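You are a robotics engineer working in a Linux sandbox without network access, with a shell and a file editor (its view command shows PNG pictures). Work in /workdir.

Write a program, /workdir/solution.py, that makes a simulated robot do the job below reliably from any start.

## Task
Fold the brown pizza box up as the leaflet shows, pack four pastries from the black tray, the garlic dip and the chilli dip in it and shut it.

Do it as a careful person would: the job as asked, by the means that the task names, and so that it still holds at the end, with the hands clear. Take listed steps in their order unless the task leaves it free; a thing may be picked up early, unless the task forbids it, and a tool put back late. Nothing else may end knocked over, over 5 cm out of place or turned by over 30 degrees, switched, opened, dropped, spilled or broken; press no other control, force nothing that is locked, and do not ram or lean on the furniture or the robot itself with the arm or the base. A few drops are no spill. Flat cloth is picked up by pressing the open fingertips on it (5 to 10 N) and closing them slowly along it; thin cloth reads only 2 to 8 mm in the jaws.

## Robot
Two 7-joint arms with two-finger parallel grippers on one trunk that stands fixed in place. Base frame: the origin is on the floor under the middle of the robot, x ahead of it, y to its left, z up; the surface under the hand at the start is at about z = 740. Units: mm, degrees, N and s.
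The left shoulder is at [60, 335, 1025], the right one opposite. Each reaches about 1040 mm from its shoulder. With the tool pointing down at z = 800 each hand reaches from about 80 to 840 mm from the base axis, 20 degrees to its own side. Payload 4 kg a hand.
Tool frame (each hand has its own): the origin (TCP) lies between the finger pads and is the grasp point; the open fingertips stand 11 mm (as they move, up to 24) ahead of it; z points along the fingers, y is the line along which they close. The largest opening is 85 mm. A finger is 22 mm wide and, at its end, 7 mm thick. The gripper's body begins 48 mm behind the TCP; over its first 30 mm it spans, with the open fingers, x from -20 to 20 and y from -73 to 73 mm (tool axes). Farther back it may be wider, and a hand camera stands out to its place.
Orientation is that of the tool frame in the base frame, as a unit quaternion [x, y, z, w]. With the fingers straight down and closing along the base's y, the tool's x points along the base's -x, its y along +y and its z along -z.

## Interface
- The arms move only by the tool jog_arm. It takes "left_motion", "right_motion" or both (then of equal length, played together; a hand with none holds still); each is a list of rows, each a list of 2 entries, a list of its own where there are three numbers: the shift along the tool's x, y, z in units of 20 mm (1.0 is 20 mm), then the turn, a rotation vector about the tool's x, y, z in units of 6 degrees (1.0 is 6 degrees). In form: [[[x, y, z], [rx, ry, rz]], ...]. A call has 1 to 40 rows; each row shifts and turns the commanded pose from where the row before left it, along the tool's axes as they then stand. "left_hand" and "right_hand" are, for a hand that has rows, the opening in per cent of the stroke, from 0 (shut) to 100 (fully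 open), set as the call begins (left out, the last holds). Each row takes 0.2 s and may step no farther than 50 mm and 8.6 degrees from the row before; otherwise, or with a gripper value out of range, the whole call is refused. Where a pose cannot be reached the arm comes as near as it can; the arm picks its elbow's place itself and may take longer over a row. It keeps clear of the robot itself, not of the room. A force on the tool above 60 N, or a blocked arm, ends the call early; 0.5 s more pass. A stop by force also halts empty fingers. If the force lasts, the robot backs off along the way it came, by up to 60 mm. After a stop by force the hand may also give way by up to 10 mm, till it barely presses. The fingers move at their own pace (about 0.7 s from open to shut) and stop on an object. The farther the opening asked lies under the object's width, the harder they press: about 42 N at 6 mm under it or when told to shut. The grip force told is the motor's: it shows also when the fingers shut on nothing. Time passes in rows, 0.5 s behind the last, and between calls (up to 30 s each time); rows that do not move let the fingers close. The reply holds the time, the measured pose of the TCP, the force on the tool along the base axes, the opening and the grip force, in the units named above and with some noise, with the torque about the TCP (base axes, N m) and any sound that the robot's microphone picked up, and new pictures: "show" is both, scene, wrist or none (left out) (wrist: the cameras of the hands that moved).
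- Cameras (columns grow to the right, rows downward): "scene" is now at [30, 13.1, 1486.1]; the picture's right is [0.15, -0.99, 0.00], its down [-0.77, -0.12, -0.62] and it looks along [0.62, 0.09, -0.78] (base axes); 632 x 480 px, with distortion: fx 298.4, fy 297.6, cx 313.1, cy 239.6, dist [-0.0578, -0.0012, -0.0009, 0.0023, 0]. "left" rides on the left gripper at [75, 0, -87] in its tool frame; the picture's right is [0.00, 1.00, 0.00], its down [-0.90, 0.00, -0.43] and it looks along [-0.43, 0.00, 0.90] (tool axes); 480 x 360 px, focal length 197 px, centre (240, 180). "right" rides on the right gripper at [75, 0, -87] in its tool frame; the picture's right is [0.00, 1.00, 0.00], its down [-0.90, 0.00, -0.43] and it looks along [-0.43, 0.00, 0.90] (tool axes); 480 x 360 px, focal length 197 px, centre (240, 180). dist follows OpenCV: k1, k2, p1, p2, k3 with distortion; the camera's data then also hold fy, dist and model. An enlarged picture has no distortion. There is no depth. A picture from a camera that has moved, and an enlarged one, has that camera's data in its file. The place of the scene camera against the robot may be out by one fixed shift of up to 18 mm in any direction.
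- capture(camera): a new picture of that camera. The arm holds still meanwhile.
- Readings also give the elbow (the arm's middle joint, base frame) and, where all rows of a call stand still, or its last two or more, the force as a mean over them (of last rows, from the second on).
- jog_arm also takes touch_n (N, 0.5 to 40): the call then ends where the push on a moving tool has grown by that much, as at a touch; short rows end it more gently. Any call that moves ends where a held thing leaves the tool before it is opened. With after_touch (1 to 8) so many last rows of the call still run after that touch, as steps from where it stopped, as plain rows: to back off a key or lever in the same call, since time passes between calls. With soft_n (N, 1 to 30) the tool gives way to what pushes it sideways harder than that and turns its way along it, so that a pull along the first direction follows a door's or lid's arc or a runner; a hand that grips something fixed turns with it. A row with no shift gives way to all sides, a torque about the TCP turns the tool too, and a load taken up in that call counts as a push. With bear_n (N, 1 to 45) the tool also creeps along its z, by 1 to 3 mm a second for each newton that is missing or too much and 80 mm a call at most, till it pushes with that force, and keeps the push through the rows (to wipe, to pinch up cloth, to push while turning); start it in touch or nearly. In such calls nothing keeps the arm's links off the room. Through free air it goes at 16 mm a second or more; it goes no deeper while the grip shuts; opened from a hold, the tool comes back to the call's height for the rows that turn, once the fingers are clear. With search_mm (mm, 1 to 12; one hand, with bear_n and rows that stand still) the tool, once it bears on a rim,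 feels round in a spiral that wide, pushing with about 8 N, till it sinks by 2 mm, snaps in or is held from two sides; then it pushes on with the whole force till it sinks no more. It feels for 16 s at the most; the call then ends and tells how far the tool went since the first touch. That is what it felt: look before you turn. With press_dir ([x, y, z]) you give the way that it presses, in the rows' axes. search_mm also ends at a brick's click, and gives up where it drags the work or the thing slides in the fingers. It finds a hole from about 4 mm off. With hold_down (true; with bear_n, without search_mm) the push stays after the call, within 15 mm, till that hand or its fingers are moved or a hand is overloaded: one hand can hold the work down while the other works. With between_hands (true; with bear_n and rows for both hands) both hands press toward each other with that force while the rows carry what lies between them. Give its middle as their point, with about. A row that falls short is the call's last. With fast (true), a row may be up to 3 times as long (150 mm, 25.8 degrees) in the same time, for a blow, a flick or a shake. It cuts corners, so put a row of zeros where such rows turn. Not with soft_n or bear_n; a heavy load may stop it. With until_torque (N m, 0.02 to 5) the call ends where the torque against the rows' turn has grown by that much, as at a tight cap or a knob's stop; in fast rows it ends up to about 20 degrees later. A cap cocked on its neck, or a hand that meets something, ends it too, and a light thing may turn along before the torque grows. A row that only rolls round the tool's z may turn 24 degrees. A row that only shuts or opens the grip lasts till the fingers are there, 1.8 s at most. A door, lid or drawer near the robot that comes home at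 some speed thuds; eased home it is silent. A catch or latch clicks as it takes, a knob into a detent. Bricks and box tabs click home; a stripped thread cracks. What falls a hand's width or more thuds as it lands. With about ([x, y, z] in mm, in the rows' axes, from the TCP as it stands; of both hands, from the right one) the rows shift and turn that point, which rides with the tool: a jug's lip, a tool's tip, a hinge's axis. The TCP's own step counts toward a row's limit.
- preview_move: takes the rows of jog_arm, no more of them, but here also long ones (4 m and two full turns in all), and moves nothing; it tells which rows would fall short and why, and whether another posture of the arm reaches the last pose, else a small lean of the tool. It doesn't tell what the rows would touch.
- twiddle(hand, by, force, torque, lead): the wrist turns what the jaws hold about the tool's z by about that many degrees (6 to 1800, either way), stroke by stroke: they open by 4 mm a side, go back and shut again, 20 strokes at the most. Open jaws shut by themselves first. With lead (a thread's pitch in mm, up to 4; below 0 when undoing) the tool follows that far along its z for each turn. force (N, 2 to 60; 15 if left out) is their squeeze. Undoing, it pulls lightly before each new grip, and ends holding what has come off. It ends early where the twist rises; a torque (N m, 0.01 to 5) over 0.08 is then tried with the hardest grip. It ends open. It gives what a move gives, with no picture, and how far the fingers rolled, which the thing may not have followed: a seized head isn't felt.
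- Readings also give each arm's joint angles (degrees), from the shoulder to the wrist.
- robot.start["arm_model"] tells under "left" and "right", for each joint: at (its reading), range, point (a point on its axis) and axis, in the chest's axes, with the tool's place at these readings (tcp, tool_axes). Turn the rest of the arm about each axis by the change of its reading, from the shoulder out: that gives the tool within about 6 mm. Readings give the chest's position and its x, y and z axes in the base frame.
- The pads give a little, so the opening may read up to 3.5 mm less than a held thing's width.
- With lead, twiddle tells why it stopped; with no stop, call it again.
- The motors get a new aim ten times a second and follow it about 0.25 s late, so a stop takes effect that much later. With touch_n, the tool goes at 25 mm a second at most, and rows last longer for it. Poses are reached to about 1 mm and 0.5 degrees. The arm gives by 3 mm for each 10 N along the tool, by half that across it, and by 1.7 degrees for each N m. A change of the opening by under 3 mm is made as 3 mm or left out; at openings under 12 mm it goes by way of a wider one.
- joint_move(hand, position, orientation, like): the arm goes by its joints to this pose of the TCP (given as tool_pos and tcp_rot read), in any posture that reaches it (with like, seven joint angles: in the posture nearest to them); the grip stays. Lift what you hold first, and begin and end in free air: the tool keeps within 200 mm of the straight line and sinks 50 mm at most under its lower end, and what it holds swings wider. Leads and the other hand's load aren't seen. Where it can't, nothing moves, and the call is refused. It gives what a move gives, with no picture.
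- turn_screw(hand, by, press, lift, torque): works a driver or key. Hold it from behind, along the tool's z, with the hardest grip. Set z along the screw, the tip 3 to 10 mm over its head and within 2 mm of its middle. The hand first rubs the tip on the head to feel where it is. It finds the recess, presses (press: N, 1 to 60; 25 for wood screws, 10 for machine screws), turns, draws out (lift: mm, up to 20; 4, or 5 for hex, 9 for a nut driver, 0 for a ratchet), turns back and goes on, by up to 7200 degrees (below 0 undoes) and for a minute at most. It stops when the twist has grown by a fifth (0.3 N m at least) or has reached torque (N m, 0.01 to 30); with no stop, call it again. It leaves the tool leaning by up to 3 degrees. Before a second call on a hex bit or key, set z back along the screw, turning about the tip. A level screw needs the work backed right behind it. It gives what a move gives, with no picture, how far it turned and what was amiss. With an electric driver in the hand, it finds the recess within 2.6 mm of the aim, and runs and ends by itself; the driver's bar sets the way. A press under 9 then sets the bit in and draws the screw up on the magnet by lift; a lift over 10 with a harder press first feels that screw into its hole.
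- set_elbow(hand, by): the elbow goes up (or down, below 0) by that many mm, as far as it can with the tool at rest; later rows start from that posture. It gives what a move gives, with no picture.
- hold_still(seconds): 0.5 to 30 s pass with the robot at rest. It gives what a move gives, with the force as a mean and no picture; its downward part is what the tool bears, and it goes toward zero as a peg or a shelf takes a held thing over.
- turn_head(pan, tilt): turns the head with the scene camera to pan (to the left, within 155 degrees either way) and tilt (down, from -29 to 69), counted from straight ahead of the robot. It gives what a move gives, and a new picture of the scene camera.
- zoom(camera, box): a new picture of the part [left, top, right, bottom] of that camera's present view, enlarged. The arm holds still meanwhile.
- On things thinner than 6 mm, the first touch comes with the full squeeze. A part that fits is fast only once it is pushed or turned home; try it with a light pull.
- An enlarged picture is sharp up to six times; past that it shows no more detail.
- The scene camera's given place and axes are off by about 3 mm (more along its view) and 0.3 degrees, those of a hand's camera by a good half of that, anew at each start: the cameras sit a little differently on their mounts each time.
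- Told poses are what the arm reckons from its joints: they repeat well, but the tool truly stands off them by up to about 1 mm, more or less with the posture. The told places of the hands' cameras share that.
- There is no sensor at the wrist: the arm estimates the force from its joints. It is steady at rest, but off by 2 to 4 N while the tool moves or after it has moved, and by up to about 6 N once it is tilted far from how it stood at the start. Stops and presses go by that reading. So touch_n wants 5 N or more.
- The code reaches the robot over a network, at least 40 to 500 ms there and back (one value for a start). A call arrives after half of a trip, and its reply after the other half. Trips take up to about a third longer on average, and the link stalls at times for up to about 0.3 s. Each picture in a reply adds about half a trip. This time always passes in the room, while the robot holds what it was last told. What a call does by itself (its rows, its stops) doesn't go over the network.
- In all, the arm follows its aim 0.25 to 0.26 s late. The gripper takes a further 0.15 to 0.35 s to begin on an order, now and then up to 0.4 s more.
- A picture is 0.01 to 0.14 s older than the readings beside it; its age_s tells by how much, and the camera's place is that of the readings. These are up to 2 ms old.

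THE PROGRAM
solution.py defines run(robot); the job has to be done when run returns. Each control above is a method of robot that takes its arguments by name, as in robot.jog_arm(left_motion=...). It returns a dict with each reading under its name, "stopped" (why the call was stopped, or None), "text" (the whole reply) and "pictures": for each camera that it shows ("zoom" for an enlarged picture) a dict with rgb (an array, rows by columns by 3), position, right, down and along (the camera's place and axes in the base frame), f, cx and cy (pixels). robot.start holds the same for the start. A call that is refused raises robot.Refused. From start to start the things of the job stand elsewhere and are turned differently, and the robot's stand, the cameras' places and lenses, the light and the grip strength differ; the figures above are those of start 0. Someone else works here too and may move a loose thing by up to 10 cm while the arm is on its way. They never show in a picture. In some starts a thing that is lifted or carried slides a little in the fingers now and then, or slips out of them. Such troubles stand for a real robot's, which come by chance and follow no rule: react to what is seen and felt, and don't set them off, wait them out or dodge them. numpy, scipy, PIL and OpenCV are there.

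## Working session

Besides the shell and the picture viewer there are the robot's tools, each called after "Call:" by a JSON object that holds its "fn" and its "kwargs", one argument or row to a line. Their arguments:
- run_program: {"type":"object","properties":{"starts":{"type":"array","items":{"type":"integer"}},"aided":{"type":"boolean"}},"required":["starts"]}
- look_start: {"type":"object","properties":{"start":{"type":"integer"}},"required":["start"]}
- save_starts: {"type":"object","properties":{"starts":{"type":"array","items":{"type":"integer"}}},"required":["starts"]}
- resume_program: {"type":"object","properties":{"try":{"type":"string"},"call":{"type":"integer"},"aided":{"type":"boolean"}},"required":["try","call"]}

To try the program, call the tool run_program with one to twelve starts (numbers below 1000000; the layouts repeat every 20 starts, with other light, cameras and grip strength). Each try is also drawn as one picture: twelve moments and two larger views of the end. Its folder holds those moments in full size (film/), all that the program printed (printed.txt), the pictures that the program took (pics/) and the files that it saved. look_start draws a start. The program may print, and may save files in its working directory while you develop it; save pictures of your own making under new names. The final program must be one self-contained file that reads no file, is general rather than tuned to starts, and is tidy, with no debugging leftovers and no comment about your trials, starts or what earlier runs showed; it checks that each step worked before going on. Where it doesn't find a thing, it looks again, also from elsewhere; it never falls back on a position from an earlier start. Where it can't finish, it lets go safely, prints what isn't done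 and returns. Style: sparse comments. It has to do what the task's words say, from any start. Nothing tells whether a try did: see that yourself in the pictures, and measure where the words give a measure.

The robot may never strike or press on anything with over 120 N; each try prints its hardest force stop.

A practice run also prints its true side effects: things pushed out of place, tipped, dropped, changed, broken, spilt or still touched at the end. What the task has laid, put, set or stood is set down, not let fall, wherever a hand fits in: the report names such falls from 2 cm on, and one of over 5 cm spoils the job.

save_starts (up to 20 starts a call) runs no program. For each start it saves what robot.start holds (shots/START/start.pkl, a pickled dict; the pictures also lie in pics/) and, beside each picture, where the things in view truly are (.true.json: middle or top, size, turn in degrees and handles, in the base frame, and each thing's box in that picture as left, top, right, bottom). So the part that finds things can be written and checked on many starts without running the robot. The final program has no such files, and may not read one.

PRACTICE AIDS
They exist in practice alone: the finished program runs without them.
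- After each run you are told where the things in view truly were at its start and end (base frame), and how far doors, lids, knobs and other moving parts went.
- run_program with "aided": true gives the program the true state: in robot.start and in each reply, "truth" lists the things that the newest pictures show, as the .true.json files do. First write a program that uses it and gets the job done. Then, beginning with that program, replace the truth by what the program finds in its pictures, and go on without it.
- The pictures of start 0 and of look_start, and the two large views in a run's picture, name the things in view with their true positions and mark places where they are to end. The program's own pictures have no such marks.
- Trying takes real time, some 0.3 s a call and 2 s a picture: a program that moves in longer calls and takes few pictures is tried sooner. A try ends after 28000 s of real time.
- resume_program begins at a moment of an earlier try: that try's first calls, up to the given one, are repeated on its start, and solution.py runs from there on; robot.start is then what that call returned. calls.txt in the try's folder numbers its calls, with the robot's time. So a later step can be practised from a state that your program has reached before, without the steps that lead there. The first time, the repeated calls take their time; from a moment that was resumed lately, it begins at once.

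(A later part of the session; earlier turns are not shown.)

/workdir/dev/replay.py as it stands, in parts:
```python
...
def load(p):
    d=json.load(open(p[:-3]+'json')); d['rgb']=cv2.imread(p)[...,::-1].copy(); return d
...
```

Call:
{"fn": "run_program", "kwargs": {
  "starts": [260,261,262,263,264,265,266,267,268,269],
  "aided": false
}}

```text
start 260: the program ran to its end; ended at 933 s after 382 calls; force stops 0; side effects: none; picture: runs/094_start260/film.png
truly, at the start (base frame, mm): brown pizza box middle [574.0, 121.0, 741.0], turned 174.0 degrees; pastry middle [722.0, 479.0, 755.0], turned 80.0 degrees; brown pizza box inside top [573.0, 120.0, 743.0], turned 174.0 degrees; pastry middle [587.0, 491.0, 755.0], turned 86.0 degrees; pastry middle [655.0, 485.0, 755.0], turned 83.0 degrees; pastry middle [519.0, 498.0, 755.0], turned 89.0 degrees; garlic dip middle [555.0, -332.0, 756.0], turned 104.0 degrees; chilli dip middle [643.0, -310.0, 756.0], turned 104.0 degrees; brown pizza box right lid wing middle [436.0, -79.0, 741.0], turned to 0.0 degrees (shut 90.0, open 0.0); brown pizza box right back ear middle [437.0, 28.0, 741.0], turned to 0.0 degrees (shut 90.0, open 0.0); black tray middle [621.0, 488.0, 745.0], turned 85.0 degrees; brown pizza box right front ear middle [458.0, 241.0, 741.0], turned to -0.0 degrees (shut 90.0, open 0.0); brown pizza box right side middle [447.0, 134.0, 741.0], turned to 0.0 degrees (shut 90.0, open 0.0); brown pizza box inner wall middle [590.0, 285.0, 741.0], turned to -0.0 degrees (shut 90.0, open 0.0); brown pizza box lid middle [553.0, -87.0, 741.0], turned to 0.0 degrees (shut 90.0, open 0.0); brown pizza box back wall middle [563.0, 14.0, 741.0], turned to -0.0 degrees (shut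 90.0, open 0.0)
truly, at the end (base frame, mm): brown pizza box middle [507.0, 103.0, 741.0], turned 179.0 degrees; pastry middle [451.0, 70.0, 754.0], turned 178.0 degrees; brown pizza box inside top [507.0, 101.0, 743.0], turned 179.0 degrees; pastry middle [458.0, 127.0, 754.0], turned 87.0 degrees; pastry middle [507.0, 128.0, 754.0], turned 88.0 degrees; pastry middle [559.0, 126.0, 754.0], turned 87.0 degrees; brown pizza box wall top middle [509.0, 181.0, 793.0], turned to 87.7 degrees (shut 90.0, open 0.0); white tray middle [599.0, -321.0, 745.0], turned 104.0 degrees; brown pizza box front wall middle [509.0, 185.0, 767.0], turned to 89.4 degrees (shut 90.0, open 0.0); brown pizza box inner wall middle [509.0, 177.0, 768.0], turned to 91.5 degrees (shut 90.0, open 0.0); brown pizza box lid flap middle [508.0, 174.0, 766.0], turned to 87.3 degrees (shut 90.0, open 0.0); brown pizza box lid middle [507.0, 97.0, 790.0], turned to 92.8 degrees (shut 90.0, open 0.0); black tray middle [621.0, 488.0, 745.0], turned 85.0 degrees; brown pizza box left lid wing middle [602.0, 98.0, 770.0], turned to 97.0 degrees (shut 90.0, open 0.0); brown pizza box left side middle [609.0, 101.0, 767.0], turned to 89.8 degrees (shut 90.0, open 0.0); brown pizza box right lid wing middle [412.0, 101.0, 770.0], turned to 96.3 degrees (shut 90.0, open 0.0)
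truly, parts that move: brown pizza box right lid wing turns from 90 (shut) to 0 (open) degrees: 0 at the start, 0 to 162.4 on the way, 96.3 at the end; brown pizza box right back ear turns from 90 (shut) to 0 (open) degrees: 0 at the start, -62.6 to 142.7 on the way, 89.6 at the end; brown pizza box right front ear turns from 90 (shut) to 0 (open) degrees: -0 at the start, -65.8 to 141.6 on the way, 89.6 at the end; brown pizza box right side turns from 90 (shut) to 0 (open) degrees: 0 at the start, 0 to 156.9 on the way, 89.4 at the end; brown pizza box inner wall turns from 90 (shut) to 0 (open) degrees: -0 at the start, -0 to 103.6 on the way, 91.5 at the end; brown pizza box lid turns from 90 (shut) to 0 (open) degrees: 0 at the start, -0.7 to 92.8 on the way, 92.8 at the end; brown pizza box back wall turns from 90 (shut) to 0 (open) degrees: -0 at the start, -0 to 90.9 on the way, 89.3 at the end; brown pizza box lid flap turns from 90 (shut) to 0 (open) degrees: 0 at the start, 0 to 120.1 on the way, 87.3 at the end
The box is folded, packed and shut.

start 261: the program ran to its end; ended at 836 s after 377 calls; force stops 0; side effects: none; picture: runs/094_start261/film.png
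truly, at the start (base frame, mm): brown pizza box middle [455.0, -43.0, 741.0], turned -179.0 degrees; pastry middle [435.0, 349.0, 755.0], turned -111.0 degrees; brown pizza box inside top [455.0, -45.0, 743.0], turned -179.0 degrees; pastry middle [631.0, 294.0, 755.0], turned -102.0 degrees; pastry middle [566.0, 312.0, 755.0], turned -105.0 degrees; pastry middle [500.0, 330.0, 755.0], turned -108.0 degrees; garlic dip middle [498.0, -478.0, 756.0], turned 131.0 degrees; chilli dip middle [566.0, -419.0, 756.0], turned 131.0 degrees; black tray middle [533.0, 321.0, 745.0], turned -106.0 degrees; brown pizza box left back ear middle [584.0, -149.0, 741.0], turned to 0.0 degrees (shut 90.0, open 0.0); brown pizza box back wall middle [457.0, -151.0, 741.0], turned to -0.0 degrees (shut 90.0, open 0.0); brown pizza box inner wall middle [454.0, 121.0, 741.0], turned to -0.0 degrees (shut 90.0, open 0.0); box leaflet middle [742.0, -74.0, 873.0], turned -84.0 degrees; brown pizza box left side middle [583.0, -42.0, 741.0], turned to 0.0 degrees (shut 90.0, open 0.0); brown pizza box left lid wing middle [574.0, -254.0, 741.0], turned to 0.0 degrees (shut 90.0, open 0.0); brown pizza box wall top middle [454.0, 93.0, 741.0], turned to -0.0 degrees (shut 90.0, open 0.0)
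truly, at the end (base frame, mm): brown pizza box middle [441.0, -39.0, 741.0], turned -179.0 degrees; pastry middle [386.0, -72.0, 754.0], turned -180.0 degrees; brown pizza box inside top [441.0, -41.0, 743.0], turned -179.0 degrees; pastry middle [388.0, -15.0, 754.0], turned -90.0 degrees; pastry middle [440.0, -12.0, 754.0], turned -90.0 degrees; pastry middle [490.0, -14.0, 754.0], turned -90.0 degrees; brown pizza box wall top middle [440.0, 39.0, 793.0], turned to 81.7 degrees (shut 90.0, open 0.0); white tray middle [532.0, -449.0, 745.0], turned 131.0 degrees; brown pizza box front wall middle [440.0, 43.0, 767.0], turned to 89.5 degrees (shut 90.0, open 0.0); brown pizza box inner wall middle [440.0, 36.0, 768.0], turned to 97.4 degrees (shut 90.0, open 0.0); brown pizza box lid flap middle [440.0, 32.0, 767.0], turned to 88.9 degrees (shut 90.0, open 0.0); black tray middle [533.0, 321.0, 745.0], turned -106.0 degrees; brown pizza box lid middle [441.0, -44.0, 790.0], turned to 91.4 degrees (shut 90.0, open 0.0); brown pizza box left lid wing middle [536.0, -40.0, 771.0], turned to 96.9 degrees (shut 90.0, open 0.0); brown pizza box right lid wing middle [346.0, -43.0, 770.0], turned to 94.8 degrees (shut 90.0, open 0.0); brown pizza box right side middle [339.0, -41.0, 767.0], turned to 89.4 degrees (shut 90.0, open 0.0)
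truly, parts that move: brown pizza box left back ear turns from 90 (shut) to 0 (open) degrees: 0 at the start, -62.3 to 148.6 on the way, 89.8 at the end; brown pizza box back wall turns from 90 (shut) to 0 (open) degrees: -0 at the start, -0.1 to 90.7 on the way, 90.3 at the end; brown pizza box inner wall turns from 90 (shut) to 0 (open) degrees: -0 at the start, -0 to 110.6 on the way, 97.4 at the end; brown pizza box left side turns from 90 (shut) to 0 (open) degrees: 0 at the start, 0 to 155.8 on the way, 89.4 at the end; brown pizza box left lid wing turns from 90 (shut) to 0 (open) degrees: 0 at the start, -0.2 to 163.6 on the way, 96.9 at the end; brown pizza box wall top turns from 90 (shut) to 0 (open) degrees: -0 at the start, -0.1 to 93.7 on the way, 81.7 at the end; brown pizza box lid turns from 90 (shut) to 0 (open) degrees: 0 at the start, -1.2 to 91.4 on the way, 91.4 at the end; brown pizza box right back ear turns from 90 (shut) to 0 (open) degrees: 0 at the start, -58.6 to 146.8 on the way, 89.8 at the end
The box is folded, packed and shut.

start 262: the program ran to its end; ended at 939 s after 399 calls; force stops 0; side effects: none; picture: runs/094_start262/film.png
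truly, at the start (base frame, mm): brown pizza box middle [448.0, -27.0, 741.0], turned -180.0 degrees; pastry middle [636.0, 313.0, 755.0], turned -76.0 degrees; brown pizza box inside top [448.0, -28.0, 743.0], turned -180.0 degrees; pastry middle [569.0, 300.0, 755.0], turned -79.0 degrees; pastry middle [502.0, 288.0, 755.0], turned -82.0 degrees; pastry middle [435.0, 276.0, 755.0], turned -85.0 degrees; garlic dip middle [561.0, -423.0, 756.0], turned 97.0 degrees; chilli dip middle [650.0, -411.0, 756.0], turned 97.0 degrees; brown pizza box lid middle [449.0, -236.0, 741.0], turned to 0.0 degrees (shut 90.0, open 0.0); brown pizza box left lid wing middle [566.0, -239.0, 741.0], turned to 0.0 degrees (shut 90.0, open 0.0); brown pizza box back wall middle [449.0, -134.0, 741.0], turned to -0.0 degrees (shut 90.0, open 0.0); brown pizza box left back ear middle [576.0, -133.0, 741.0], turned to 0.0 degrees (shut 90.0, open 0.0); brown pizza box lid flap middle [449.0, -333.0, 741.0], turned to 0.0 degrees (shut 90.0, open 0.0); black tray middle [535.0, 294.0, 745.0], turned -80.0 degrees; brown pizza box inner wall middle [448.0, 138.0, 741.0], turned to -0.0 degrees (shut 90.0, open 0.0); brown pizza box right lid wing middle [332.0, -240.0, 741.0], turned to 0.0 degrees (shut 90.0, open 0.0)
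truly, at the end (base frame, mm): brown pizza box middle [485.0, -35.0, 741.0], turned -180.0 degrees; pastry middle [429.0, -69.0, 754.0], turned 1.0 degrees; brown pizza box inside top [485.0, -36.0, 743.0], turned -180.0 degrees; pastry middle [433.0, -9.0, 754.0], turned -89.0 degrees; pastry middle [483.0, -7.0, 754.0], turned -89.0 degrees; pastry middle [535.0, -10.0, 754.0], turned -90.0 degrees; brown pizza box wall top middle [484.0, 44.0, 793.0], turned to 84.3 degrees (shut 90.0, open 0.0); brown pizza box front wall middle [484.0, 47.0, 767.0], turned to 89.5 degrees (shut 90.0, open 0.0); brown pizza box inner wall middle [484.0, 40.0, 768.0], turned to 94.8 degrees (shut 90.0, open 0.0); brown pizza box lid flap middle [485.0, 37.0, 769.0], turned to 89.3 degrees (shut 90.0, open 0.0); white tray middle [606.0, -417.0, 745.0], turned 97.0 degrees; black tray middle [535.0, 294.0, 745.0], turned -80.0 degrees; brown pizza box lid middle [485.0, -40.0, 791.0], turned to 91.0 degrees (shut 90.0, open 0.0); brown pizza box left lid wing middle [579.0, -36.0, 772.0], turned to 97.4 degrees (shut 90.0, open 0.0); brown pizza box right lid wing middle [390.0, -37.0, 772.0], turned to 96.5 degrees (shut 90.0, open 0.0); brown pizza box left side middle [587.0, -34.0, 767.0], turned to 89.3 degrees (shut 90.0, open 0.0)
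truly, parts that move: brown pizza box lid turns from 90 (shut) to 0 (open) degrees: 0 at the start, -0.8 to 91 on the way, 91 at the end; brown pizza box left lid wing turns from 90 (shut) to 0 (open) degrees: 0 at the start, -0.2 to 164 on the way, 97.4 at the end; brown pizza box back wall turns from 90 (shut) to 0 (open) degrees: -0 at the start, -0 to 90.8 on the way, 90.1 at the end; brown pizza box left back ear turns from 90 (shut) to 0 (open) degrees: 0 at the start, -68.1 to 147.4 on the way, 89.6 at the end; brown pizza box lid flap turns from 90 (shut) to 0 (open) degrees: 0 at the start, 0 to 119.3 on the way, 89.3 at the end; brown pizza box inner wall turns from 90 (shut) to 0 (open) degrees: -0 at the start, -0 to 109.3 on the way, 94.8 at the end; brown pizza box right lid wing turns from 90 (shut) to 0 (open) degrees: 0 at the start, 0 to 162.5 on the way, 96.5 at the end; brown pizza box right back ear turns from 90 (shut) to 0 (open) degrees: 0 at the start, -54.5 to 147.8 on the way, 89.7 at the end
The box is folded, packed and shut.

start 263: the program ran to its end; ended at 830 s after 383 calls; force stops 0; side effects: none; picture: runs/094_start263/film.png
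truly, at the start (base frame, mm): brown pizza box middle [456.0, 93.0, 741.0], turned 152.0 degrees; pastry middle [604.0, 424.0, 755.0], turned 80.0 degrees; brown pizza box inside top [455.0, 91.0, 743.0], turned 152.0 degrees; pastry middle [536.0, 430.0, 755.0], turned 83.0 degrees; pastry middle [469.0, 437.0, 755.0], turned 86.0 degrees; pastry middle [401.0, 443.0, 755.0], turned 89.0 degrees; garlic dip middle [578.0, -416.0, 756.0], turned 177.0 degrees; chilli dip middle [582.0, -326.0, 756.0], turned 177.0 degrees; black tray middle [503.0, 433.0, 745.0], turned 85.0 degrees; brown pizza box inner wall middle [533.0, 238.0, 741.0], turned to -0.0 degrees (shut 90.0, open 0.0); brown pizza box left back ear middle [518.0, -61.0, 741.0], turned to 0.0 degrees (shut 90.0, open 0.0); brown pizza box back wall middle [405.0, -2.0, 741.0], turned to -0.0 degrees (shut 90.0, open 0.0); brown pizza box left lid wing middle [459.0, -149.0, 741.0], turned to 0.0 degrees (shut 90.0, open 0.0); brown pizza box wall top middle [520.0, 213.0, 741.0], turned to -0.0 degrees (shut 90.0, open 0.0); brown pizza box lid middle [357.0, -92.0, 741.0], turned to -0.0 degrees (shut 90.0, open 0.0); brown pizza box right front ear middle [394.0, 247.0, 741.0], turned to -0.0 degrees (shut 90.0, open 0.0)
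truly, at the end (base frame, mm): brown pizza box middle [483.0, 106.0, 741.0], turned -179.0 degrees; pastry middle [426.0, 75.0, 754.0], turned 0.0 degrees; brown pizza box inside top [483.0, 104.0, 743.0], turned -179.0 degrees; pastry middle [431.0, 133.0, 754.0], turned 91.0 degrees; pastry middle [480.0, 137.0, 754.0], turned 92.0 degrees; pastry middle [532.0, 133.0, 754.0], turned 91.0 degrees; brown pizza box wall top middle [481.0, 184.0, 793.0], turned to 83.7 degrees (shut 90.0, open 0.0); brown pizza box front wall middle [481.0, 188.0, 767.0], turned to 89.5 degrees (shut 90.0, open 0.0); brown pizza box inner wall middle [481.0, 181.0, 768.0], turned to 95.5 degrees (shut 90.0, open 0.0); white tray middle [580.0, -371.0, 745.0], turned 177.0 degrees; brown pizza box lid flap middle [481.0, 176.0, 765.0], turned to 85.8 degrees (shut 90.0, open 0.0); black tray middle [503.0, 433.0, 745.0], turned 85.0 degrees; brown pizza box lid middle [483.0, 99.0, 789.0], turned to 94.1 degrees (shut 90.0, open 0.0); brown pizza box left lid wing middle [577.0, 103.0, 770.0], turned to 96.6 degrees (shut 90.0, open 0.0); brown pizza box left side middle [584.0, 108.0, 767.0], turned to 89.6 degrees (shut 90.0, open 0.0); brown pizza box right side middle [381.0, 104.0, 767.0], turned to 90.1 degrees (shut 90.0, open 0.0)
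truly, parts that move: brown pizza box inner wall turns from 90 (shut) to 0 (open) degrees: -0 at the start, -0 to 109.4 on the way, 95.5 at the end; brown pizza box left back ear turns from 90 (shut) to 0 (open) degrees: 0 at the start, -65.2 to 149 on the way, 89.5 at the end; brown pizza box back wall turns from 90 (shut) to 0 (open) degrees: -0 at the start, -0.7 to 90.9 on the way, 88.3 at the end; brown pizza box left lid wing turns from 90 (shut) to 0 (open) degrees: 0 at the start, -0.4 to 163.1 on the way, 96.6 at the end; brown pizza box wall top turns from 90 (shut) to 0 (open) degrees: -0 at the start, -0.3 to 92.6 on the way, 83.7 at the end; brown pizza box lid turns from 90 (shut) to 0 (open) degrees: -0 at the start, -0.8 to 94.1 on the way, 94.1 at the end; brown pizza box right front ear turns from 90 (shut) to 0 (open) degrees: -0 at the start, -63.4 to 146.4 on the way, 89.6 at the end; brown pizza box left side turns from 90 (shut) to 0 (open) degrees: 0 at the start, 0 to 156.8 on the way, 89.6 at the end
The box is folded, packed and shut.

start 264: the program ran to its end; ended at 895 s after 379 calls; force stops 0; side effects: none; picture: runs/094_start264/film.png
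truly, at the start (base frame, mm): brown pizza box middle [380.0, 108.0, 741.0], turned 177.0 degrees; pastry middle [428.0, 487.0, 755.0], turned 165.0 degrees; brown pizza box inside top [380.0, 106.0, 743.0], turned 177.0 degrees; pastry middle [443.0, 554.0, 755.0], turned 162.0 degrees; pastry middle [413.0, 421.0, 755.0], turned 168.0 degrees; pastry middle [398.0, 355.0, 755.0], turned 171.0 degrees; garlic dip middle [468.0, -324.0, 756.0], turned -17.0 degrees; chilli dip middle [442.0, -410.0, 756.0], turned -17.0 degrees; brown pizza box left lid wing middle [486.0, -110.0, 741.0], turned to 0.0 degrees (shut 90.0, open 0.0); brown pizza box left back ear middle [502.0, -5.0, 741.0], turned to 0.0 degrees (shut 90.0, open 0.0); brown pizza box lid middle [370.0, -102.0, 741.0], turned to 0.0 degrees (shut 90.0, open 0.0); brown pizza box back wall middle [375.0, 0.0, 741.0], turned to -0.0 degrees (shut 90.0, open 0.0); brown pizza box left side middle [507.0, 102.0, 741.0], turned to 0.0 degrees (shut 90.0, open 0.0); brown pizza box lid flap middle [366.0, -199.0, 741.0], turned to 0.0 degrees (shut 90.0, open 0.0); black tray middle [421.0, 454.0, 745.0], turned 167.0 degrees; brown pizza box right lid wing middle [253.0, -99.0, 741.0], turned to 0.0 degrees (shut 90.0, open 0.0)
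truly, at the end (base frame, mm): brown pizza box middle [475.0, 140.0, 741.0], turned -180.0 degrees; pastry middle [420.0, 108.0, 754.0], turned 179.0 degrees; brown pizza box inside top [475.0, 139.0, 743.0], turned -180.0 degrees; pastry middle [425.0, 167.0, 754.0], turned -90.0 degrees; pastry middle [472.0, 168.0, 754.0], turned -89.0 degrees; pastry middle [525.0, 168.0, 754.0], turned -90.0 degrees; brown pizza box wall top middle [474.0, 219.0, 793.0], turned to 82.6 degrees (shut 90.0, open 0.0); brown pizza box front wall middle [474.0, 222.0, 767.0], turned to 89.5 degrees (shut 90.0, open 0.0); white tray middle [455.0, -367.0, 745.0], turned -17.0 degrees; brown pizza box inner wall middle [474.0, 215.0, 768.0], turned to 96.6 degrees (shut 90.0, open 0.0); brown pizza box lid flap middle [474.0, 211.0, 766.0], turned to 85.5 degrees (shut 90.0, open 0.0); black tray middle [421.0, 454.0, 745.0], turned 167.0 degrees; brown pizza box lid middle [475.0, 133.0, 790.0], turned to 94.2 degrees (shut 90.0, open 0.0); brown pizza box left lid wing middle [569.0, 136.0, 770.0], turned to 96.7 degrees (shut 90.0, open 0.0); brown pizza box right side middle [373.0, 140.0, 767.0], turned to 89.6 degrees (shut 90.0, open 0.0); brown pizza box left side middle [576.0, 141.0, 767.0], turned to 89.6 degrees (shut 90.0, open 0.0)
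truly, parts that move: brown pizza box left lid wing turns from 90 (shut) to 0 (open) degrees: 0 at the start, -0.3 to 163.3 on the way, 96.7 at the end; brown pizza box left back ear turns from 90 (shut) to 0 (open) degrees: 0 at the start, -68.2 to 147.2 on the way, 89.5 at the end; brown pizza box lid turns from 90 (shut) to 0 (open) degrees: 0 at the start, -0.9 to 94.2 on the way, 94.2 at the end; brown pizza box back wall turns from 90 (shut) to 0 (open) degrees: -0 at the start, -0.1 to 90.9 on the way, 87.7 at the end; brown pizza box left side turns from 90 (shut) to 0 (open) degrees: 0 at the start, 0 to 157.7 on the way, 89.6 at the end; brown pizza box lid flap turns from 90 (shut) to 0 (open) degrees: 0 at the start, 0 to 118.5 on the way, 85.5 at the end; brown pizza box right lid wing turns from 90 (shut) to 0 (open) degrees: 0 at the start, 0 to 158.9 on the way, 94.2 at the end; brown pizza box right back ear turns from 90 (shut) to 0 (open) degrees: 0 at the start, -62.4 to 147.3 on the way, 89.5 at the end
The box is folded, packed and shut.

start 265: the program ran to its end; ended at 914 s after 390 calls; force stops 0; side effects: none; picture: runs/094_start265/film.png
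truly, at the start (base frame, mm): brown pizza box middle [531.0, 106.0, 741.0], turned 179.0 degrees; pastry middle [530.0, 489.0, 755.0], turned -123.0 degrees; brown pizza box inside top [531.0, 104.0, 743.0], turned 179.0 degrees; pastry middle [590.0, 458.0, 755.0], turned -120.0 degrees; pastry middle [710.0, 395.0, 755.0], turned -114.0 degrees; pastry middle [650.0, 426.0, 755.0], turned -117.0 degrees; garlic dip middle [652.0, -370.0, 756.0], turned -105.0 degrees; chilli dip middle [565.0, -347.0, 756.0], turned -105.0 degrees; brown pizza box right back ear middle [402.0, 2.0, 741.0], turned to 0.0 degrees (shut 90.0, open 0.0); brown pizza box right lid wing middle [411.0, -104.0, 741.0], turned to 0.0 degrees (shut 90.0, open 0.0); brown pizza box inner wall middle [534.0, 271.0, 741.0], turned to -0.0 degrees (shut 90.0, open 0.0); black tray middle [620.0, 442.0, 745.0], turned -118.0 degrees; brown pizza box right side middle [404.0, 108.0, 741.0], turned to 0.0 degrees (shut 90.0, open 0.0); brown pizza box wall top middle [533.0, 242.0, 741.0], turned to -0.0 degrees (shut 90.0, open 0.0); brown pizza box back wall middle [529.0, -1.0, 741.0], turned to -0.0 degrees (shut 90.0, open 0.0); brown pizza box front wall middle [533.0, 213.0, 741.0], turned to -0.0 degrees (shut 90.0, open 0.0)
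truly, at the end (base frame, mm): brown pizza box middle [504.0, 95.0, 741.0], turned -180.0 degrees; pastry middle [450.0, 64.0, 754.0], turned 180.0 degrees; brown pizza box inside top [504.0, 94.0, 743.0], turned -180.0 degrees; pastry middle [452.0, 124.0, 754.0], turned -89.0 degrees; pastry middle [502.0, 124.0, 754.0], turned -90.0 degrees; pastry middle [552.0, 125.0, 754.0], turned -91.0 degrees; brown pizza box wall top middle [503.0, 174.0, 793.0], turned to 86.1 degrees (shut 90.0, open 0.0); brown pizza box front wall middle [503.0, 177.0, 767.0], turned to 89.4 degrees (shut 90.0, open 0.0); brown pizza box inner wall middle [503.0, 170.0, 768.0], turned to 93.1 degrees (shut 90.0, open 0.0); white tray middle [608.0, -359.0, 745.0], turned -105.0 degrees; brown pizza box lid flap middle [503.0, 166.0, 765.0], turned to 85.2 degrees (shut 90.0, open 0.0); black tray middle [620.0, 442.0, 745.0], turned -118.0 degrees; brown pizza box lid middle [504.0, 88.0, 789.0], turned to 94.5 degrees (shut 90.0, open 0.0); brown pizza box left lid wing middle [598.0, 92.0, 770.0], turned to 98.1 degrees (shut 90.0, open 0.0); brown pizza box left side middle [606.0, 96.0, 767.0], turned to 89.7 degrees (shut 90.0, open 0.0); brown pizza box right side middle [402.0, 95.0, 767.0], turned to 89.6 degrees (shut 90.0, open 0.0)
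truly, parts that move: brown pizza box right back ear turns from 90 (shut) to 0 (open) degrees: 0 at the start, -63.3 to 147.8 on the way, 89.5 at the end; brown pizza box right lid wing turns from 90 (shut) to 0 (open) degrees: 0 at the start, -0.1 to 161.5 on the way, 95.8 at the end; brown pizza box inner wall turns from 90 (shut) to 0 (open) degrees: -0 at the start, -0 to 109.1 on the way, 93.1 at the end; brown pizza box right side turns from 90 (shut) to 0 (open) degrees: 0 at the start, 0 to 156.5 on the way, 89.6 at the end; brown pizza box wall top turns from 90 (shut) to 0 (open) degrees: -0 at the start, -0.3 to 94.9 on the way, 86.1 at the end; brown pizza box back wall turns from 90 (shut) to 0 (open) degrees: -0 at the start, -0.1 to 90.8 on the way, 87.9 at the end; brown pizza box front wall turns from 90 (shut) to 0 (open) degrees: -0 at the start, -1.9 to 90.5 on the way, 89.4 at the end; brown pizza box lid turns from 90 (shut) to 0 (open) degrees: 0 at the start, -0.8 to 94.5 on the way, 94.5 at the end
The box is folded, packed and shut.

start 266: the program ran to its end; ended at 847 s after 383 calls; force stops 0; side effects: none; picture: runs/094_start266/film.png
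truly, at the start (base frame, mm): brown pizza box middle [531.0, 15.0, 741.0], turned -168.0 degrees; pastry middle [595.0, 334.0, 755.0], turned 61.0 degrees; brown pizza box inside top [531.0, 13.0, 743.0], turned -168.0 degrees; pastry middle [534.0, 365.0, 755.0], turned 64.0 degrees; pastry middle [474.0, 396.0, 755.0], turned 67.0 degrees; pastry middle [655.0, 303.0, 755.0], turned 58.0 degrees; garlic dip middle [607.0, -493.0, 756.0], turned -136.0 degrees; chilli dip middle [544.0, -428.0, 756.0], turned -136.0 degrees; brown pizza box inner wall middle [498.0, 176.0, 741.0], turned to -0.0 degrees (shut 90.0, open 0.0); brown pizza box wall top middle [504.0, 148.0, 741.0], turned to -0.0 degrees (shut 90.0, open 0.0); black tray middle [564.0, 350.0, 745.0], turned 63.0 degrees; brown pizza box right back ear middle [428.0, -115.0, 741.0], turned to 0.0 degrees (shut 90.0, open 0.0); brown pizza box front wall middle [509.0, 120.0, 741.0], turned to -0.0 degrees (shut 90.0, open 0.0); brown pizza box right side middle [406.0, -10.0, 741.0], turned to 0.0 degrees (shut 90.0, open 0.0); brown pizza box back wall middle [552.0, -90.0, 741.0], turned to -0.0 degrees (shut 90.0, open 0.0); brown pizza box right lid wing middle [459.0, -217.0, 741.0], turned to 0.0 degrees (shut 90.0, open 0.0)
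truly, at the end (base frame, mm): brown pizza box middle [503.0, 5.0, 741.0], turned -179.0 degrees; pastry middle [449.0, -28.0, 754.0], turned 0.0 degrees; brown pizza box inside top [503.0, 3.0, 743.0], turned -179.0 degrees; pastry middle [451.0, 31.0, 754.0], turned 90.0 degrees; pastry middle [499.0, 34.0, 754.0], turned 90.0 degrees; pastry middle [552.0, 33.0, 754.0], turned 90.0 degrees; brown pizza box wall top middle [501.0, 84.0, 793.0], turned to 86.1 degrees (shut 90.0, open 0.0); white tray middle [575.0, -461.0, 745.0], turned -136.0 degrees; brown pizza box front wall middle [501.0, 87.0, 767.0], turned to 89.4 degrees (shut 90.0, open 0.0); brown pizza box inner wall middle [501.0, 80.0, 768.0], turned to 93.1 degrees (shut 90.0, open 0.0); brown pizza box lid flap middle [501.0, 75.0, 765.0], turned to 85.0 degrees (shut 90.0, open 0.0); black tray middle [564.0, 350.0, 745.0], turned 63.0 degrees; brown pizza box lid middle [503.0, -2.0, 789.0], turned to 94.7 degrees (shut 90.0, open 0.0); brown pizza box right side middle [401.0, 3.0, 767.0], turned to 89.9 degrees (shut 90.0, open 0.0); brown pizza box left side middle [604.0, 7.0, 767.0], turned to 89.6 degrees (shut 90.0, open 0.0); brown pizza box left lid wing middle [598.0, 2.0, 770.0], turned to 96.2 degrees (shut 90.0, open 0.0)
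truly, parts that move: brown pizza box inner wall turns from 90 (shut) to 0 (open) degrees: -0 at the start, -0 to 108.8 on the way, 93.1 at the end; brown pizza box wall top turns from 90 (shut) to 0 (open) degrees: -0 at the start, -0.3 to 97 on the way, 86.1 at the end; brown pizza box right back ear turns from 90 (shut) to 0 (open) degrees: 0 at the start, -58.6 to 148.9 on the way, 89.5 at the end; brown pizza box front wall turns from 90 (shut) to 0 (open) degrees: -0 at the start, -1.9 to 90.5 on the way, 89.4 at the end; brown pizza box right side turns from 90 (shut) to 0 (open) degrees: 0 at the start, 0 to 154.7 on the way, 89.9 at the end; brown pizza box back wall turns from 90 (shut) to 0 (open) degrees: -0 at the start, -0 to 90.8 on the way, 87.7 at the end; brown pizza box right lid wing turns from 90 (shut) to 0 (open) degrees: 0 at the start, -0.1 to 162.1 on the way, 95.9 at the end; brown pizza box lid turns from 90 (shut) to 0 (open) degrees: 0 at the start, -0.9 to 94.7 on the way, 94.7 at the end
The box is folded, packed and shut.

start 267: the program ran to its end; ended at 901 s after 378 calls; force stops 0; side effects: none; picture: runs/094_start267/film.png
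truly, at the start (base frame, mm): brown pizza box middle [550.0, 150.0, 741.0], turned -171.0 degrees; pastry middle [637.0, 494.0, 755.0], turned -68.0 degrees; brown pizza box inside top [550.0, 148.0, 743.0], turned -171.0 degrees; pastry middle [508.0, 453.0, 755.0], turned -74.0 degrees; pastry middle [443.0, 432.0, 755.0], turned -77.0 degrees; pastry middle [572.0, 473.0, 755.0], turned -71.0 degrees; garlic dip middle [603.0, -270.0, 756.0], turned 2.0 degrees; chilli dip middle [607.0, -360.0, 756.0], turned 2.0 degrees; brown pizza box lid middle [582.0, -57.0, 741.0], turned to 0.0 degrees (shut 90.0, open 0.0); brown pizza box right lid wing middle [467.0, -78.0, 741.0], turned to 0.0 degrees (shut 90.0, open 0.0); brown pizza box lid flap middle [597.0, -153.0, 741.0], turned to 0.0 degrees (shut 90.0, open 0.0); brown pizza box back wall middle [567.0, 44.0, 741.0], turned to -0.0 degrees (shut 90.0, open 0.0); brown pizza box right back ear middle [441.0, 25.0, 741.0], turned to 0.0 degrees (shut 90.0, open 0.0); brown pizza box left lid wing middle [698.0, -42.0, 741.0], turned to 0.0 degrees (shut 90.0, open 0.0); brown pizza box inner wall middle [525.0, 312.0, 741.0], turned to -0.0 degrees (shut 90.0, open 0.0); black tray middle [540.0, 463.0, 745.0], turned -72.0 degrees
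truly, at the end (base frame, mm): brown pizza box middle [503.0, 128.0, 741.0], turned -179.0 degrees; pastry middle [449.0, 94.0, 754.0], turned 0.0 degrees; brown pizza box inside top [503.0, 126.0, 743.0], turned -179.0 degrees; pastry middle [450.0, 154.0, 754.0], turned -90.0 degrees; pastry middle [500.0, 154.0, 754.0], turned -90.0 degrees; pastry middle [551.0, 154.0, 754.0], turned -90.0 degrees; brown pizza box wall top middle [501.0, 207.0, 793.0], turned to 85.4 degrees (shut 90.0, open 0.0); white tray middle [605.0, -315.0, 745.0], turned 2.0 degrees; brown pizza box front wall middle [501.0, 210.0, 767.0], turned to 89.4 degrees (shut 90.0, open 0.0); brown pizza box inner wall middle [501.0, 203.0, 768.0], turned to 93.7 degrees (shut 90.0, open 0.0); brown pizza box lid flap middle [501.0, 199.0, 766.0], turned to 87.6 degrees (shut 90.0, open 0.0); black tray middle [540.0, 463.0, 745.0], turned -73.0 degrees; brown pizza box lid middle [503.0, 122.0, 790.0], turned to 92.5 degrees (shut 90.0, open 0.0); brown pizza box right lid wing middle [408.0, 123.0, 770.0], turned to 95.5 degrees (shut 90.0, open 0.0); brown pizza box left lid wing middle [597.0, 127.0, 770.0], turned to 97.6 degrees (shut 90.0, open 0.0); brown pizza box right side middle [401.0, 126.0, 767.0], turned to 89.4 degrees (shut 90.0, open 0.0)
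truly, parts that move: brown pizza box lid turns from 90 (shut) to 0 (open) degrees: 0 at the start, -0.7 to 92.5 on the way, 92.5 at the end; brown pizza box right lid wing turns from 90 (shut) to 0 (open) degrees: 0 at the start, 0 to 160.8 on the way, 95.5 at the end; brown pizza box lid flap turns from 90 (shut) to 0 (open) degrees: 0 at the start, 0 to 117.5 on the way, 87.6 at the end; brown pizza box back wall turns from 90 (shut) to 0 (open) degrees: -0 at the start, -0 to 90.8 on the way, 89.4 at the end; brown pizza box right back ear turns from 90 (shut) to 0 (open) degrees: 0 at the start, -61 to 147 on the way, 89.6 at the end; brown pizza box left lid wing turns from 90 (shut) to 0 (open) degrees: 0 at the start, 0 to 164.5 on the way, 97.6 at the end; brown pizza box inner wall turns from 90 (shut) to 0 (open) degrees: -0 at the start, -0 to 109.2 on the way, 93.7 at the end; brown pizza box left back ear turns from 90 (shut) to 0 (open) degrees: 0 at the start, -65.6 to 143.6 on the way, 89.6 at the end
The box is folded, packed and shut.

start 268: the program ran to its end; ended at 897 s after 378 calls; force stops 0; side effects: none; picture: runs/094_start268/film.png
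truly, at the start (base frame, mm): brown pizza box middle [461.0, 86.0, 741.0], turned -178.0 degrees; pastry middle [567.0, 383.0, 755.0], turned -85.0 degrees; brown pizza box inside top [461.0, 84.0, 743.0], turned -178.0 degrees; pastry middle [635.0, 388.0, 755.0], turned -82.0 degrees; pastry middle [432.0, 373.0, 755.0], turned -91.0 degrees; pastry middle [499.0, 378.0, 755.0], turned -88.0 degrees; garlic dip middle [662.0, -344.0, 756.0], turned -107.0 degrees; chilli dip middle [576.0, -318.0, 756.0], turned -107.0 degrees; brown pizza box back wall middle [464.0, -21.0, 741.0], turned to -0.0 degrees (shut 90.0, open 0.0); brown pizza box lid middle [467.0, -123.0, 741.0], turned to 0.0 degrees (shut 90.0, open 0.0); brown pizza box right back ear middle [337.0, -24.0, 741.0], turned to 0.0 degrees (shut 90.0, open 0.0); brown pizza box left back ear middle [591.0, -18.0, 741.0], turned to 0.0 degrees (shut 90.0, open 0.0); brown pizza box right lid wing middle [351.0, -130.0, 741.0], turned to 0.0 degrees (shut 90.0, open 0.0); brown pizza box left lid wing middle [584.0, -124.0, 741.0], turned to 0.0 degrees (shut 90.0, open 0.0); brown pizza box right side middle [334.0, 82.0, 741.0], turned to 0.0 degrees (shut 90.0, open 0.0); brown pizza box lid flap middle [470.0, -221.0, 741.0], turned to 0.0 degrees (shut 90.0, open 0.0)
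truly, at the end (base frame, mm): brown pizza box middle [402.0, 201.0, 741.0], turned -151.0 degrees; pastry middle [368.0, 148.0, 754.0], turned 27.0 degrees; brown pizza box inside top [403.0, 200.0, 743.0], turned -151.0 degrees; pastry middle [345.0, 199.0, 754.0], turned -62.0 degrees; pastry middle [388.0, 227.0, 754.0], turned -63.0 degrees; pastry middle [438.0, 247.0, 754.0], turned -63.0 degrees; brown pizza box wall top middle [365.0, 270.0, 793.0], turned to 82.7 degrees (shut 90.0, open 0.0); brown pizza box front wall middle [363.0, 273.0, 767.0], turned to 89.5 degrees (shut 90.0, open 0.0); brown pizza box inner wall middle [366.0, 267.0, 768.0], turned to 96.4 degrees (shut 90.0, open 0.0); brown pizza box lid flap middle [368.0, 264.0, 765.0], turned to 87.6 degrees (shut 90.0, open 0.0); white tray middle [619.0, -331.0, 745.0], turned -107.0 degrees; brown pizza box lid middle [405.0, 197.0, 789.0], turned to 92.6 degrees (shut 90.0, open 0.0); brown pizza box left lid wing middle [486.0, 244.0, 770.0], turned to 97.1 degrees (shut 90.0, open 0.0); brown pizza box right lid wing middle [320.0, 153.0, 770.0], turned to 95.8 degrees (shut 90.0, open 0.0); brown pizza box left side middle [491.0, 250.0, 767.0], turned to 89.5 degrees (shut 90.0, open 0.0); brown pizza box right side middle [313.0, 153.0, 767.0], turned to 90.0 degrees (shut 90.0, open 0.0)
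truly, parts that move: brown pizza box back wall turns from 90 (shut) to 0 (open) degrees: -0 at the start, -0 to 91.2 on the way, 89.9 at the end; brown pizza box lid turns from 90 (shut) to 0 (open) degrees: 0 at the start, -0.8 to 92.6 on the way, 92.6 at the end; brown pizza box right back ear turns from 90 (shut) to 0 (open) degrees: 0 at the start, -64.6 to 149.3 on the way, 89.6 at the end; brown pizza box left back ear turns from 90 (shut) to 0 (open) degrees: 0 at the start, -64.4 to 148.7 on the way, 89.6 at the end; brown pizza box right lid wing turns from 90 (shut) to 0 (open) degrees: 0 at the start, -0.2 to 161.6 on the way, 95.8 at the end; brown pizza box left lid wing turns from 90 (shut) to 0 (open) degrees: 0 at the start, -0.2 to 164.5 on the way, 97.1 at the end; brown pizza box right side turns from 90 (shut) to 0 (open) degrees: 0 at the start, 0 to 156.7 on the way, 90 at the end; brown pizza box lid flap turns from 90 (shut) to 0 (open) degrees: 0 at the start, 0 to 118.7 on the way, 87.6 at the end
The box is folded, packed and shut.

start 269: the program ran to its end; ended at 964 s after 398 calls; force stops 0; side effects: none; picture: runs/094_start269/film.png
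truly, at the start (base frame, mm): brown pizza box middle [380.0, 114.0, 741.0], turned -178.0 degrees; pastry middle [503.0, 427.0, 755.0], turned -88.0 degrees; brown pizza box inside top [380.0, 112.0, 743.0], turned -178.0 degrees; pastry middle [299.0, 433.0, 755.0], turned -97.0 degrees; pastry middle [367.0, 431.0, 755.0], turned -94.0 degrees; pastry middle [435.0, 429.0, 755.0], turned -91.0 degrees; garlic dip middle [491.0, -279.0, 756.0], turned -47.0 degrees; chilli dip middle [426.0, -341.0, 756.0], turned -47.0 degrees; black tray middle [401.0, 430.0, 745.0], turned -92.0 degrees; brown pizza box back wall middle [384.0, 6.0, 741.0], turned to -0.0 degrees (shut 90.0, open 0.0); brown pizza box lid middle [388.0, -96.0, 741.0], turned to 0.0 degrees (shut 90.0, open 0.0); brown pizza box right back ear middle [257.0, 2.0, 741.0], turned to 0.0 degrees (shut 90.0, open 0.0); brown pizza box right lid wing middle [271.0, -103.0, 741.0], turned to 0.0 degrees (shut 90.0, open 0.0); brown pizza box left back ear middle [511.0, 11.0, 741.0], turned to 0.0 degrees (shut 90.0, open 0.0); brown pizza box left lid wing middle [504.0, -95.0, 741.0], turned to 0.0 degrees (shut 90.0, open 0.0); brown pizza box lid flap middle [391.0, -193.0, 741.0], turned to 0.0 degrees (shut 90.0, open 0.0)
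truly, at the end (base frame, mm): brown pizza box middle [406.0, 126.0, 741.0], turned -179.0 degrees; pastry middle [353.0, 91.0, 754.0], turned -179.0 degrees; brown pizza box inside top [406.0, 124.0, 743.0], turned -179.0 degrees; pastry middle [352.0, 151.0, 754.0], turned -89.0 degrees; pastry middle [403.0, 153.0, 754.0], turned -88.0 degrees; pastry middle [454.0, 153.0, 754.0], turned -88.0 degrees; white tray middle [459.0, -314.0, 745.0], turned -48.0 degrees; brown pizza box wall top middle [405.0, 204.0, 793.0], turned to 86.6 degrees (shut 90.0, open 0.0); black tray middle [401.0, 430.0, 745.0], turned -92.0 degrees; brown pizza box front wall middle [405.0, 207.0, 767.0], turned to 89.4 degrees (shut 90.0, open 0.0); brown pizza box inner wall middle [405.0, 200.0, 768.0], turned to 92.6 degrees (shut 90.0, open 0.0); brown pizza box lid flap middle [405.0, 196.0, 766.0], turned to 85.3 degrees (shut 90.0, open 0.0); brown pizza box lid middle [406.0, 119.0, 790.0], turned to 94.5 degrees (shut 90.0, open 0.0); brown pizza box left side middle [508.0, 127.0, 767.0], turned to 89.6 degrees (shut 90.0, open 0.0); brown pizza box left lid wing middle [501.0, 123.0, 770.0], turned to 96.3 degrees (shut 90.0, open 0.0); brown pizza box right side middle [305.0, 124.0, 767.0], turned to 90.2 degrees (shut 90.0, open 0.0)
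truly, parts that move: brown pizza box back wall turns from 90 (shut) to 0 (open) degrees: -0 at the start, -0.7 to 90.5 on the way, 87.7 at the end; brown pizza box lid turns from 90 (shut) to 0 (open) degrees: 0 at the start, -0.7 to 94.5 on the way, 94.5 at the end; brown pizza box right back ear turns from 90 (shut) to 0 (open) degrees: 0 at the start, -62.7 to 152.9 on the way, 89.5 at the end; brown pizza box right lid wing turns from 90 (shut) to 0 (open) degrees: 0 at the start, 0 to 159 on the way, 94.2 at the end; brown pizza box left back ear turns from 90 (shut) to 0 (open) degrees: 0 at the start, -66.1 to 143.6 on the way, 89.6 at the end; brown pizza box left lid wing turns from 90 (shut) to 0 (open) degrees: 0 at the start, -0.2 to 163 on the way, 96.3 at the end; brown pizza box lid flap turns from 90 (shut) to 0 (open) degrees: 0 at the start, -13.6 to 107.7 on the way, 85.3 at the end; brown pizza box inner wall turns from 90 (shut) to 0 (open) degrees: -0 at the start, -0 to 108.7 on the way, 92.6 at the end
The box is folded, packed and shut.
```

View /workdir/runs/094_start268/film.png

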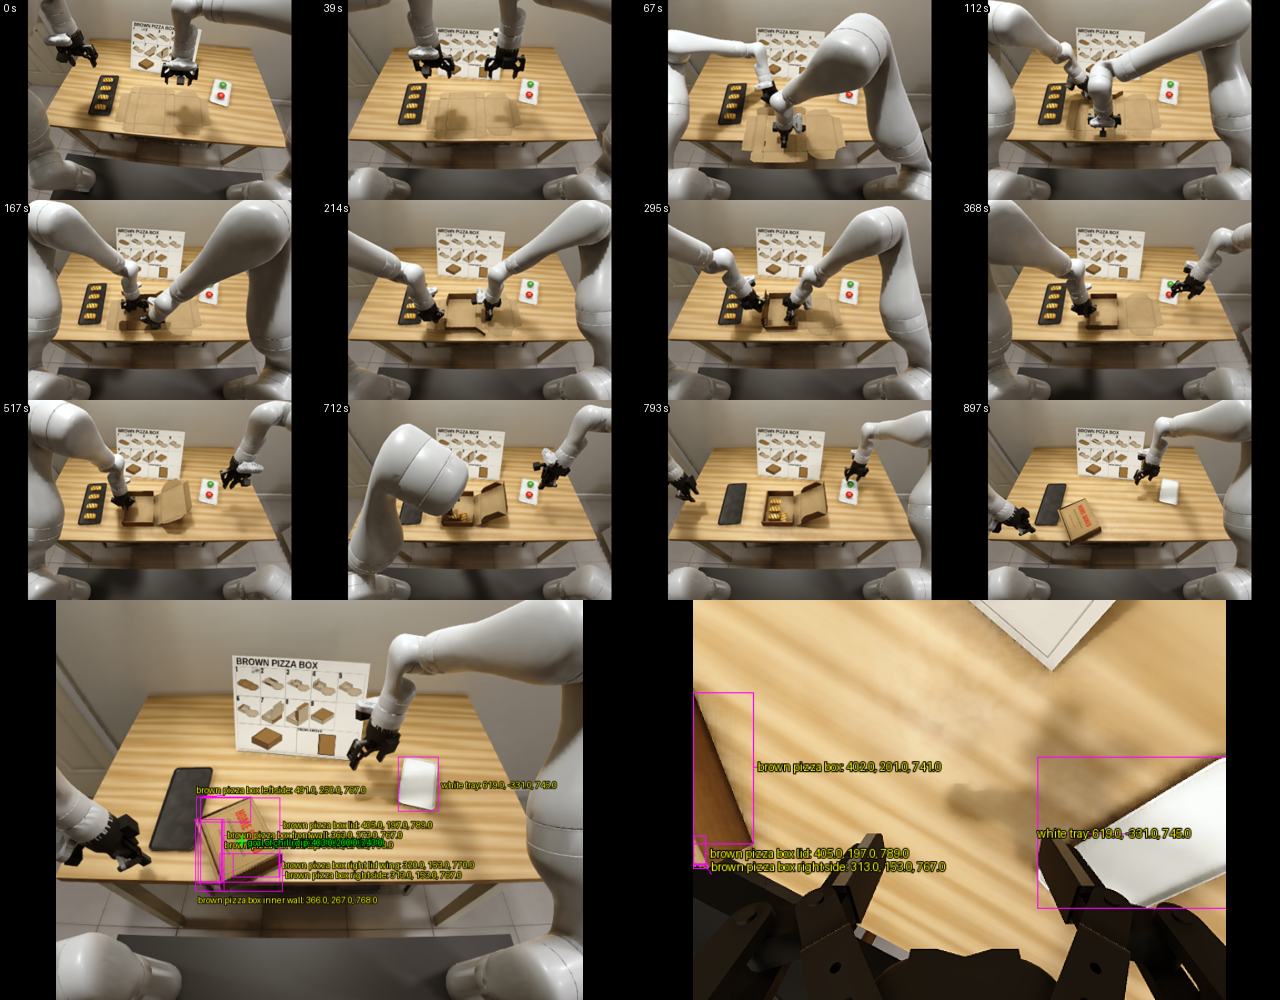

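```bash
cd /workdir; ls runs/094_start268 runs/094_start268/film; ls runs/094_start268/pics | grep png | tail -20; cat mont.py; tail -30 runs/094_start268/calls.txt | cut -c1-150
```

```text
runs/094_start268:
calls.txt
film
film.png
pics
printed.txt
solution.py

runs/094_start268/film:
00_0s.png
01_39s.png
02_67s.png
03_112s.png
04_167s.png
05_214s.png
06_295s.png
07_368s.png
08_517s.png
09_712s.png
10_793s.png
11_897s.png
361_zoom.png
362_left.png
365_left.png
367_left.png
369_zoom.png
371_left.png
376_left.png
377_zoom.png
379_right.png
383_right.png
386_zoom.png
392_right.png
393_zoom.png
394_right.png
397_right.png
401_zoom.png
402_zoom.png
408_right.png
411_zoom.png
429_zoom.png
import sys,glob
from PIL import Image, ImageDraw
# mont.py run cols scale names...
run=sorted(glob.glob(f'/workdir/runs/{sys.argv[1]}*'))[-1]; cols=int(sys.argv[2]); w=int(sys.argv[3])
fs=[]
for n in sys.argv[4:]:
    if n.startswith('last'):
        fs+=[f for f in sorted(glob.glob(f'{run}/pics/*.png'))][-int(n[4:]):]
    else: fs+=sorted(glob.glob(f'{run}/{n}*.png' if '/' in n else f'{run}/pics/{n}*.png'))
h=w*3//4; rows=(len(fs)+cols-1)//cols
W=Image.new('RGB',(w*cols,h*rows))
for j,f in enumerate(fs):
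    im=Image.open(f).convert('RGB').resize((w,h),Image.LANCZOS); ImageDraw.Draw(im).text((3,3),f.split('/')[-1],fill=(0,255,255))
    W.paste(im,(w*(j%cols),h*(j//cols)))
W.save('/tmp/a.png'); print(len(fs))
349 829.2 s jog_arm
350 834.8 s jog_arm
351 835.0 s zoom
352 836.4 s zoom
353 846.4 s jog_arm
354 849.2 s jog_arm
355 850.3 s jog_arm
356 852.0 s jog_arm
357 853.1 s jog_arm
358 854.0 s jog_arm
359 858.3 s jog_arm
360 862.5 s jog_arm
361 862.8 s zoom
362 866.2 s jog_arm
363 868.0 s jog_arm
364 869.3 s jog_arm
365 870.4 s jog_arm
366 873.3 s jog_arm
367 877.5 s jog_arm
368 880.0 s jog_arm
369 883.3 s jog_arm
370 885.4 s jog_arm
371 886.5 s jog_arm
372 888.2 s jog_arm
373 889.3 s jog_arm
374 890.8 s jog_arm
375 893.3 s jog_arm
376 894.6 s jog_arm
377 897.1 s jog_arm
378 897.3 s zoom
```

```bash
cd /workdir; python3 mont.py 094_start268 2 600 401_zoom 402_zoom 411_zoom 429_zoom; sed -n '/def shut/,/def steps/p' src/d_job.py; for f in 402 411 429; do python3 -c "
import json;d=json.load(open('runs/094_start268/pics/${f}_zoom.json'));print({k:v for k,v in d.items() if k in('t','time','age_s','box')})"; done
```

```text
4
    def shut(self):
        """One hand closes the lid and backs the box; the other stops the box in front, then tucks the flap in."""
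        arms, (front, back) = self.arms, self.hands

        def jaws(y, z, lean):
            return self.box.pose((0, y, z), 0, (0, -lean), (0, -42.5, tips(85)))

        def pushing(angle):
            radius, off = np.interp(angle, (0, 30, 63), (75, 70, 60)), np.interp(angle, (0, 42), (6, 1.3))
            y, z = radius * sin(angle) - off * cos(angle), radius * cos(angle) + off * sin(angle)
            return jaws(y - 81.5, z + 52.3, 48)

        def embracing(angle):
            lean = 90 - angle + np.degrees(np.arcsin((1.3 + 34.3 * sin(angle) - 2 * cos(angle)) / 85))
            return jaws(-83.5 + 85 * cos(lean), 18 + 85 * sin(lean), lean)

        def nail(y, z, lean=18):
            return self.box.pose((0, y, z), 90, (0, lean), (-11, 0, tips(0)))
        self.travel(back, np.r_[self.box.point(0, -400, 160), self.box.yaw, 0, 0], width=85)
        self.travel(front, nail(109, 115, 30), width=0)
        self.locate(['back'])
        self.measure(family('back'), {'back': np.arange(15, 72, 1.5), 'lid': np.arange(0, 70 if self.retry else 9, 3.)})
        R, t = folded(self.angles)['lid']
        _, end_y, end_z = R @ V(0, -285.5, 0) + t
        low = min(end_z - 28, 127)
        arms.move(back, jaws(end_y - 90, low + 20, 48))
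        arms.move(front, nail(109, 115, 30), nail(99, 35, 30))
        arms.move(front, nail(84, 35, 30), step=6)
        arms.move(back, jaws(end_y - 40, low, 48))
        arms.move(back, jaws(end_y + 10, low, 48), jaws(max(end_y + 10, -181), 127, 48), step=12)
        arms.move(back, *[pushing(angle) for angle in np.linspace(0, 56, 8)], embracing(63), embracing(67), step=12)
        arms.move(front, nail(112, 45, 30), nail(118, 105, 25), step=12)
        arms.move(front, nail(95, 105), nail(75, 92), nail(58, 84), step=6)
        arms.go({front: [nail(59, 73), nail(61, 62)], back: [embracing(74), embracing(82)]}, step=4, turn=2)
        arms.move(back, embracing(86), step=4, turn=2)
        arms.move(front, nail(85, 66), step=5)
        arms.move(front, nail(120, 130))
        arms.move(back, embracing(90), arms.pressing(back, embracing(90), -6 * Z), step=3, turn=2)
        arms.move(back, *[shift(embracing(90), self.box.vec(0, y, z)) for y, z in ((-6, 6), (-20, 30))], step=5)
        arms.rise(back, 80)
        self.angles.update({'back': 90, 'lid': 90, 'flap': 88, 'far back ear': 90, 'near back ear': 90})
        self.aside()
        self.locate(['lid'])
        self.measure(ALL, {'lid': np.arange(10, 100.)})
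        self.demand('lid', 80, 80)

    def steps(self):
{'age_s': 0.05}
{'age_s': 0.042}
{'age_s': 0.034}
```

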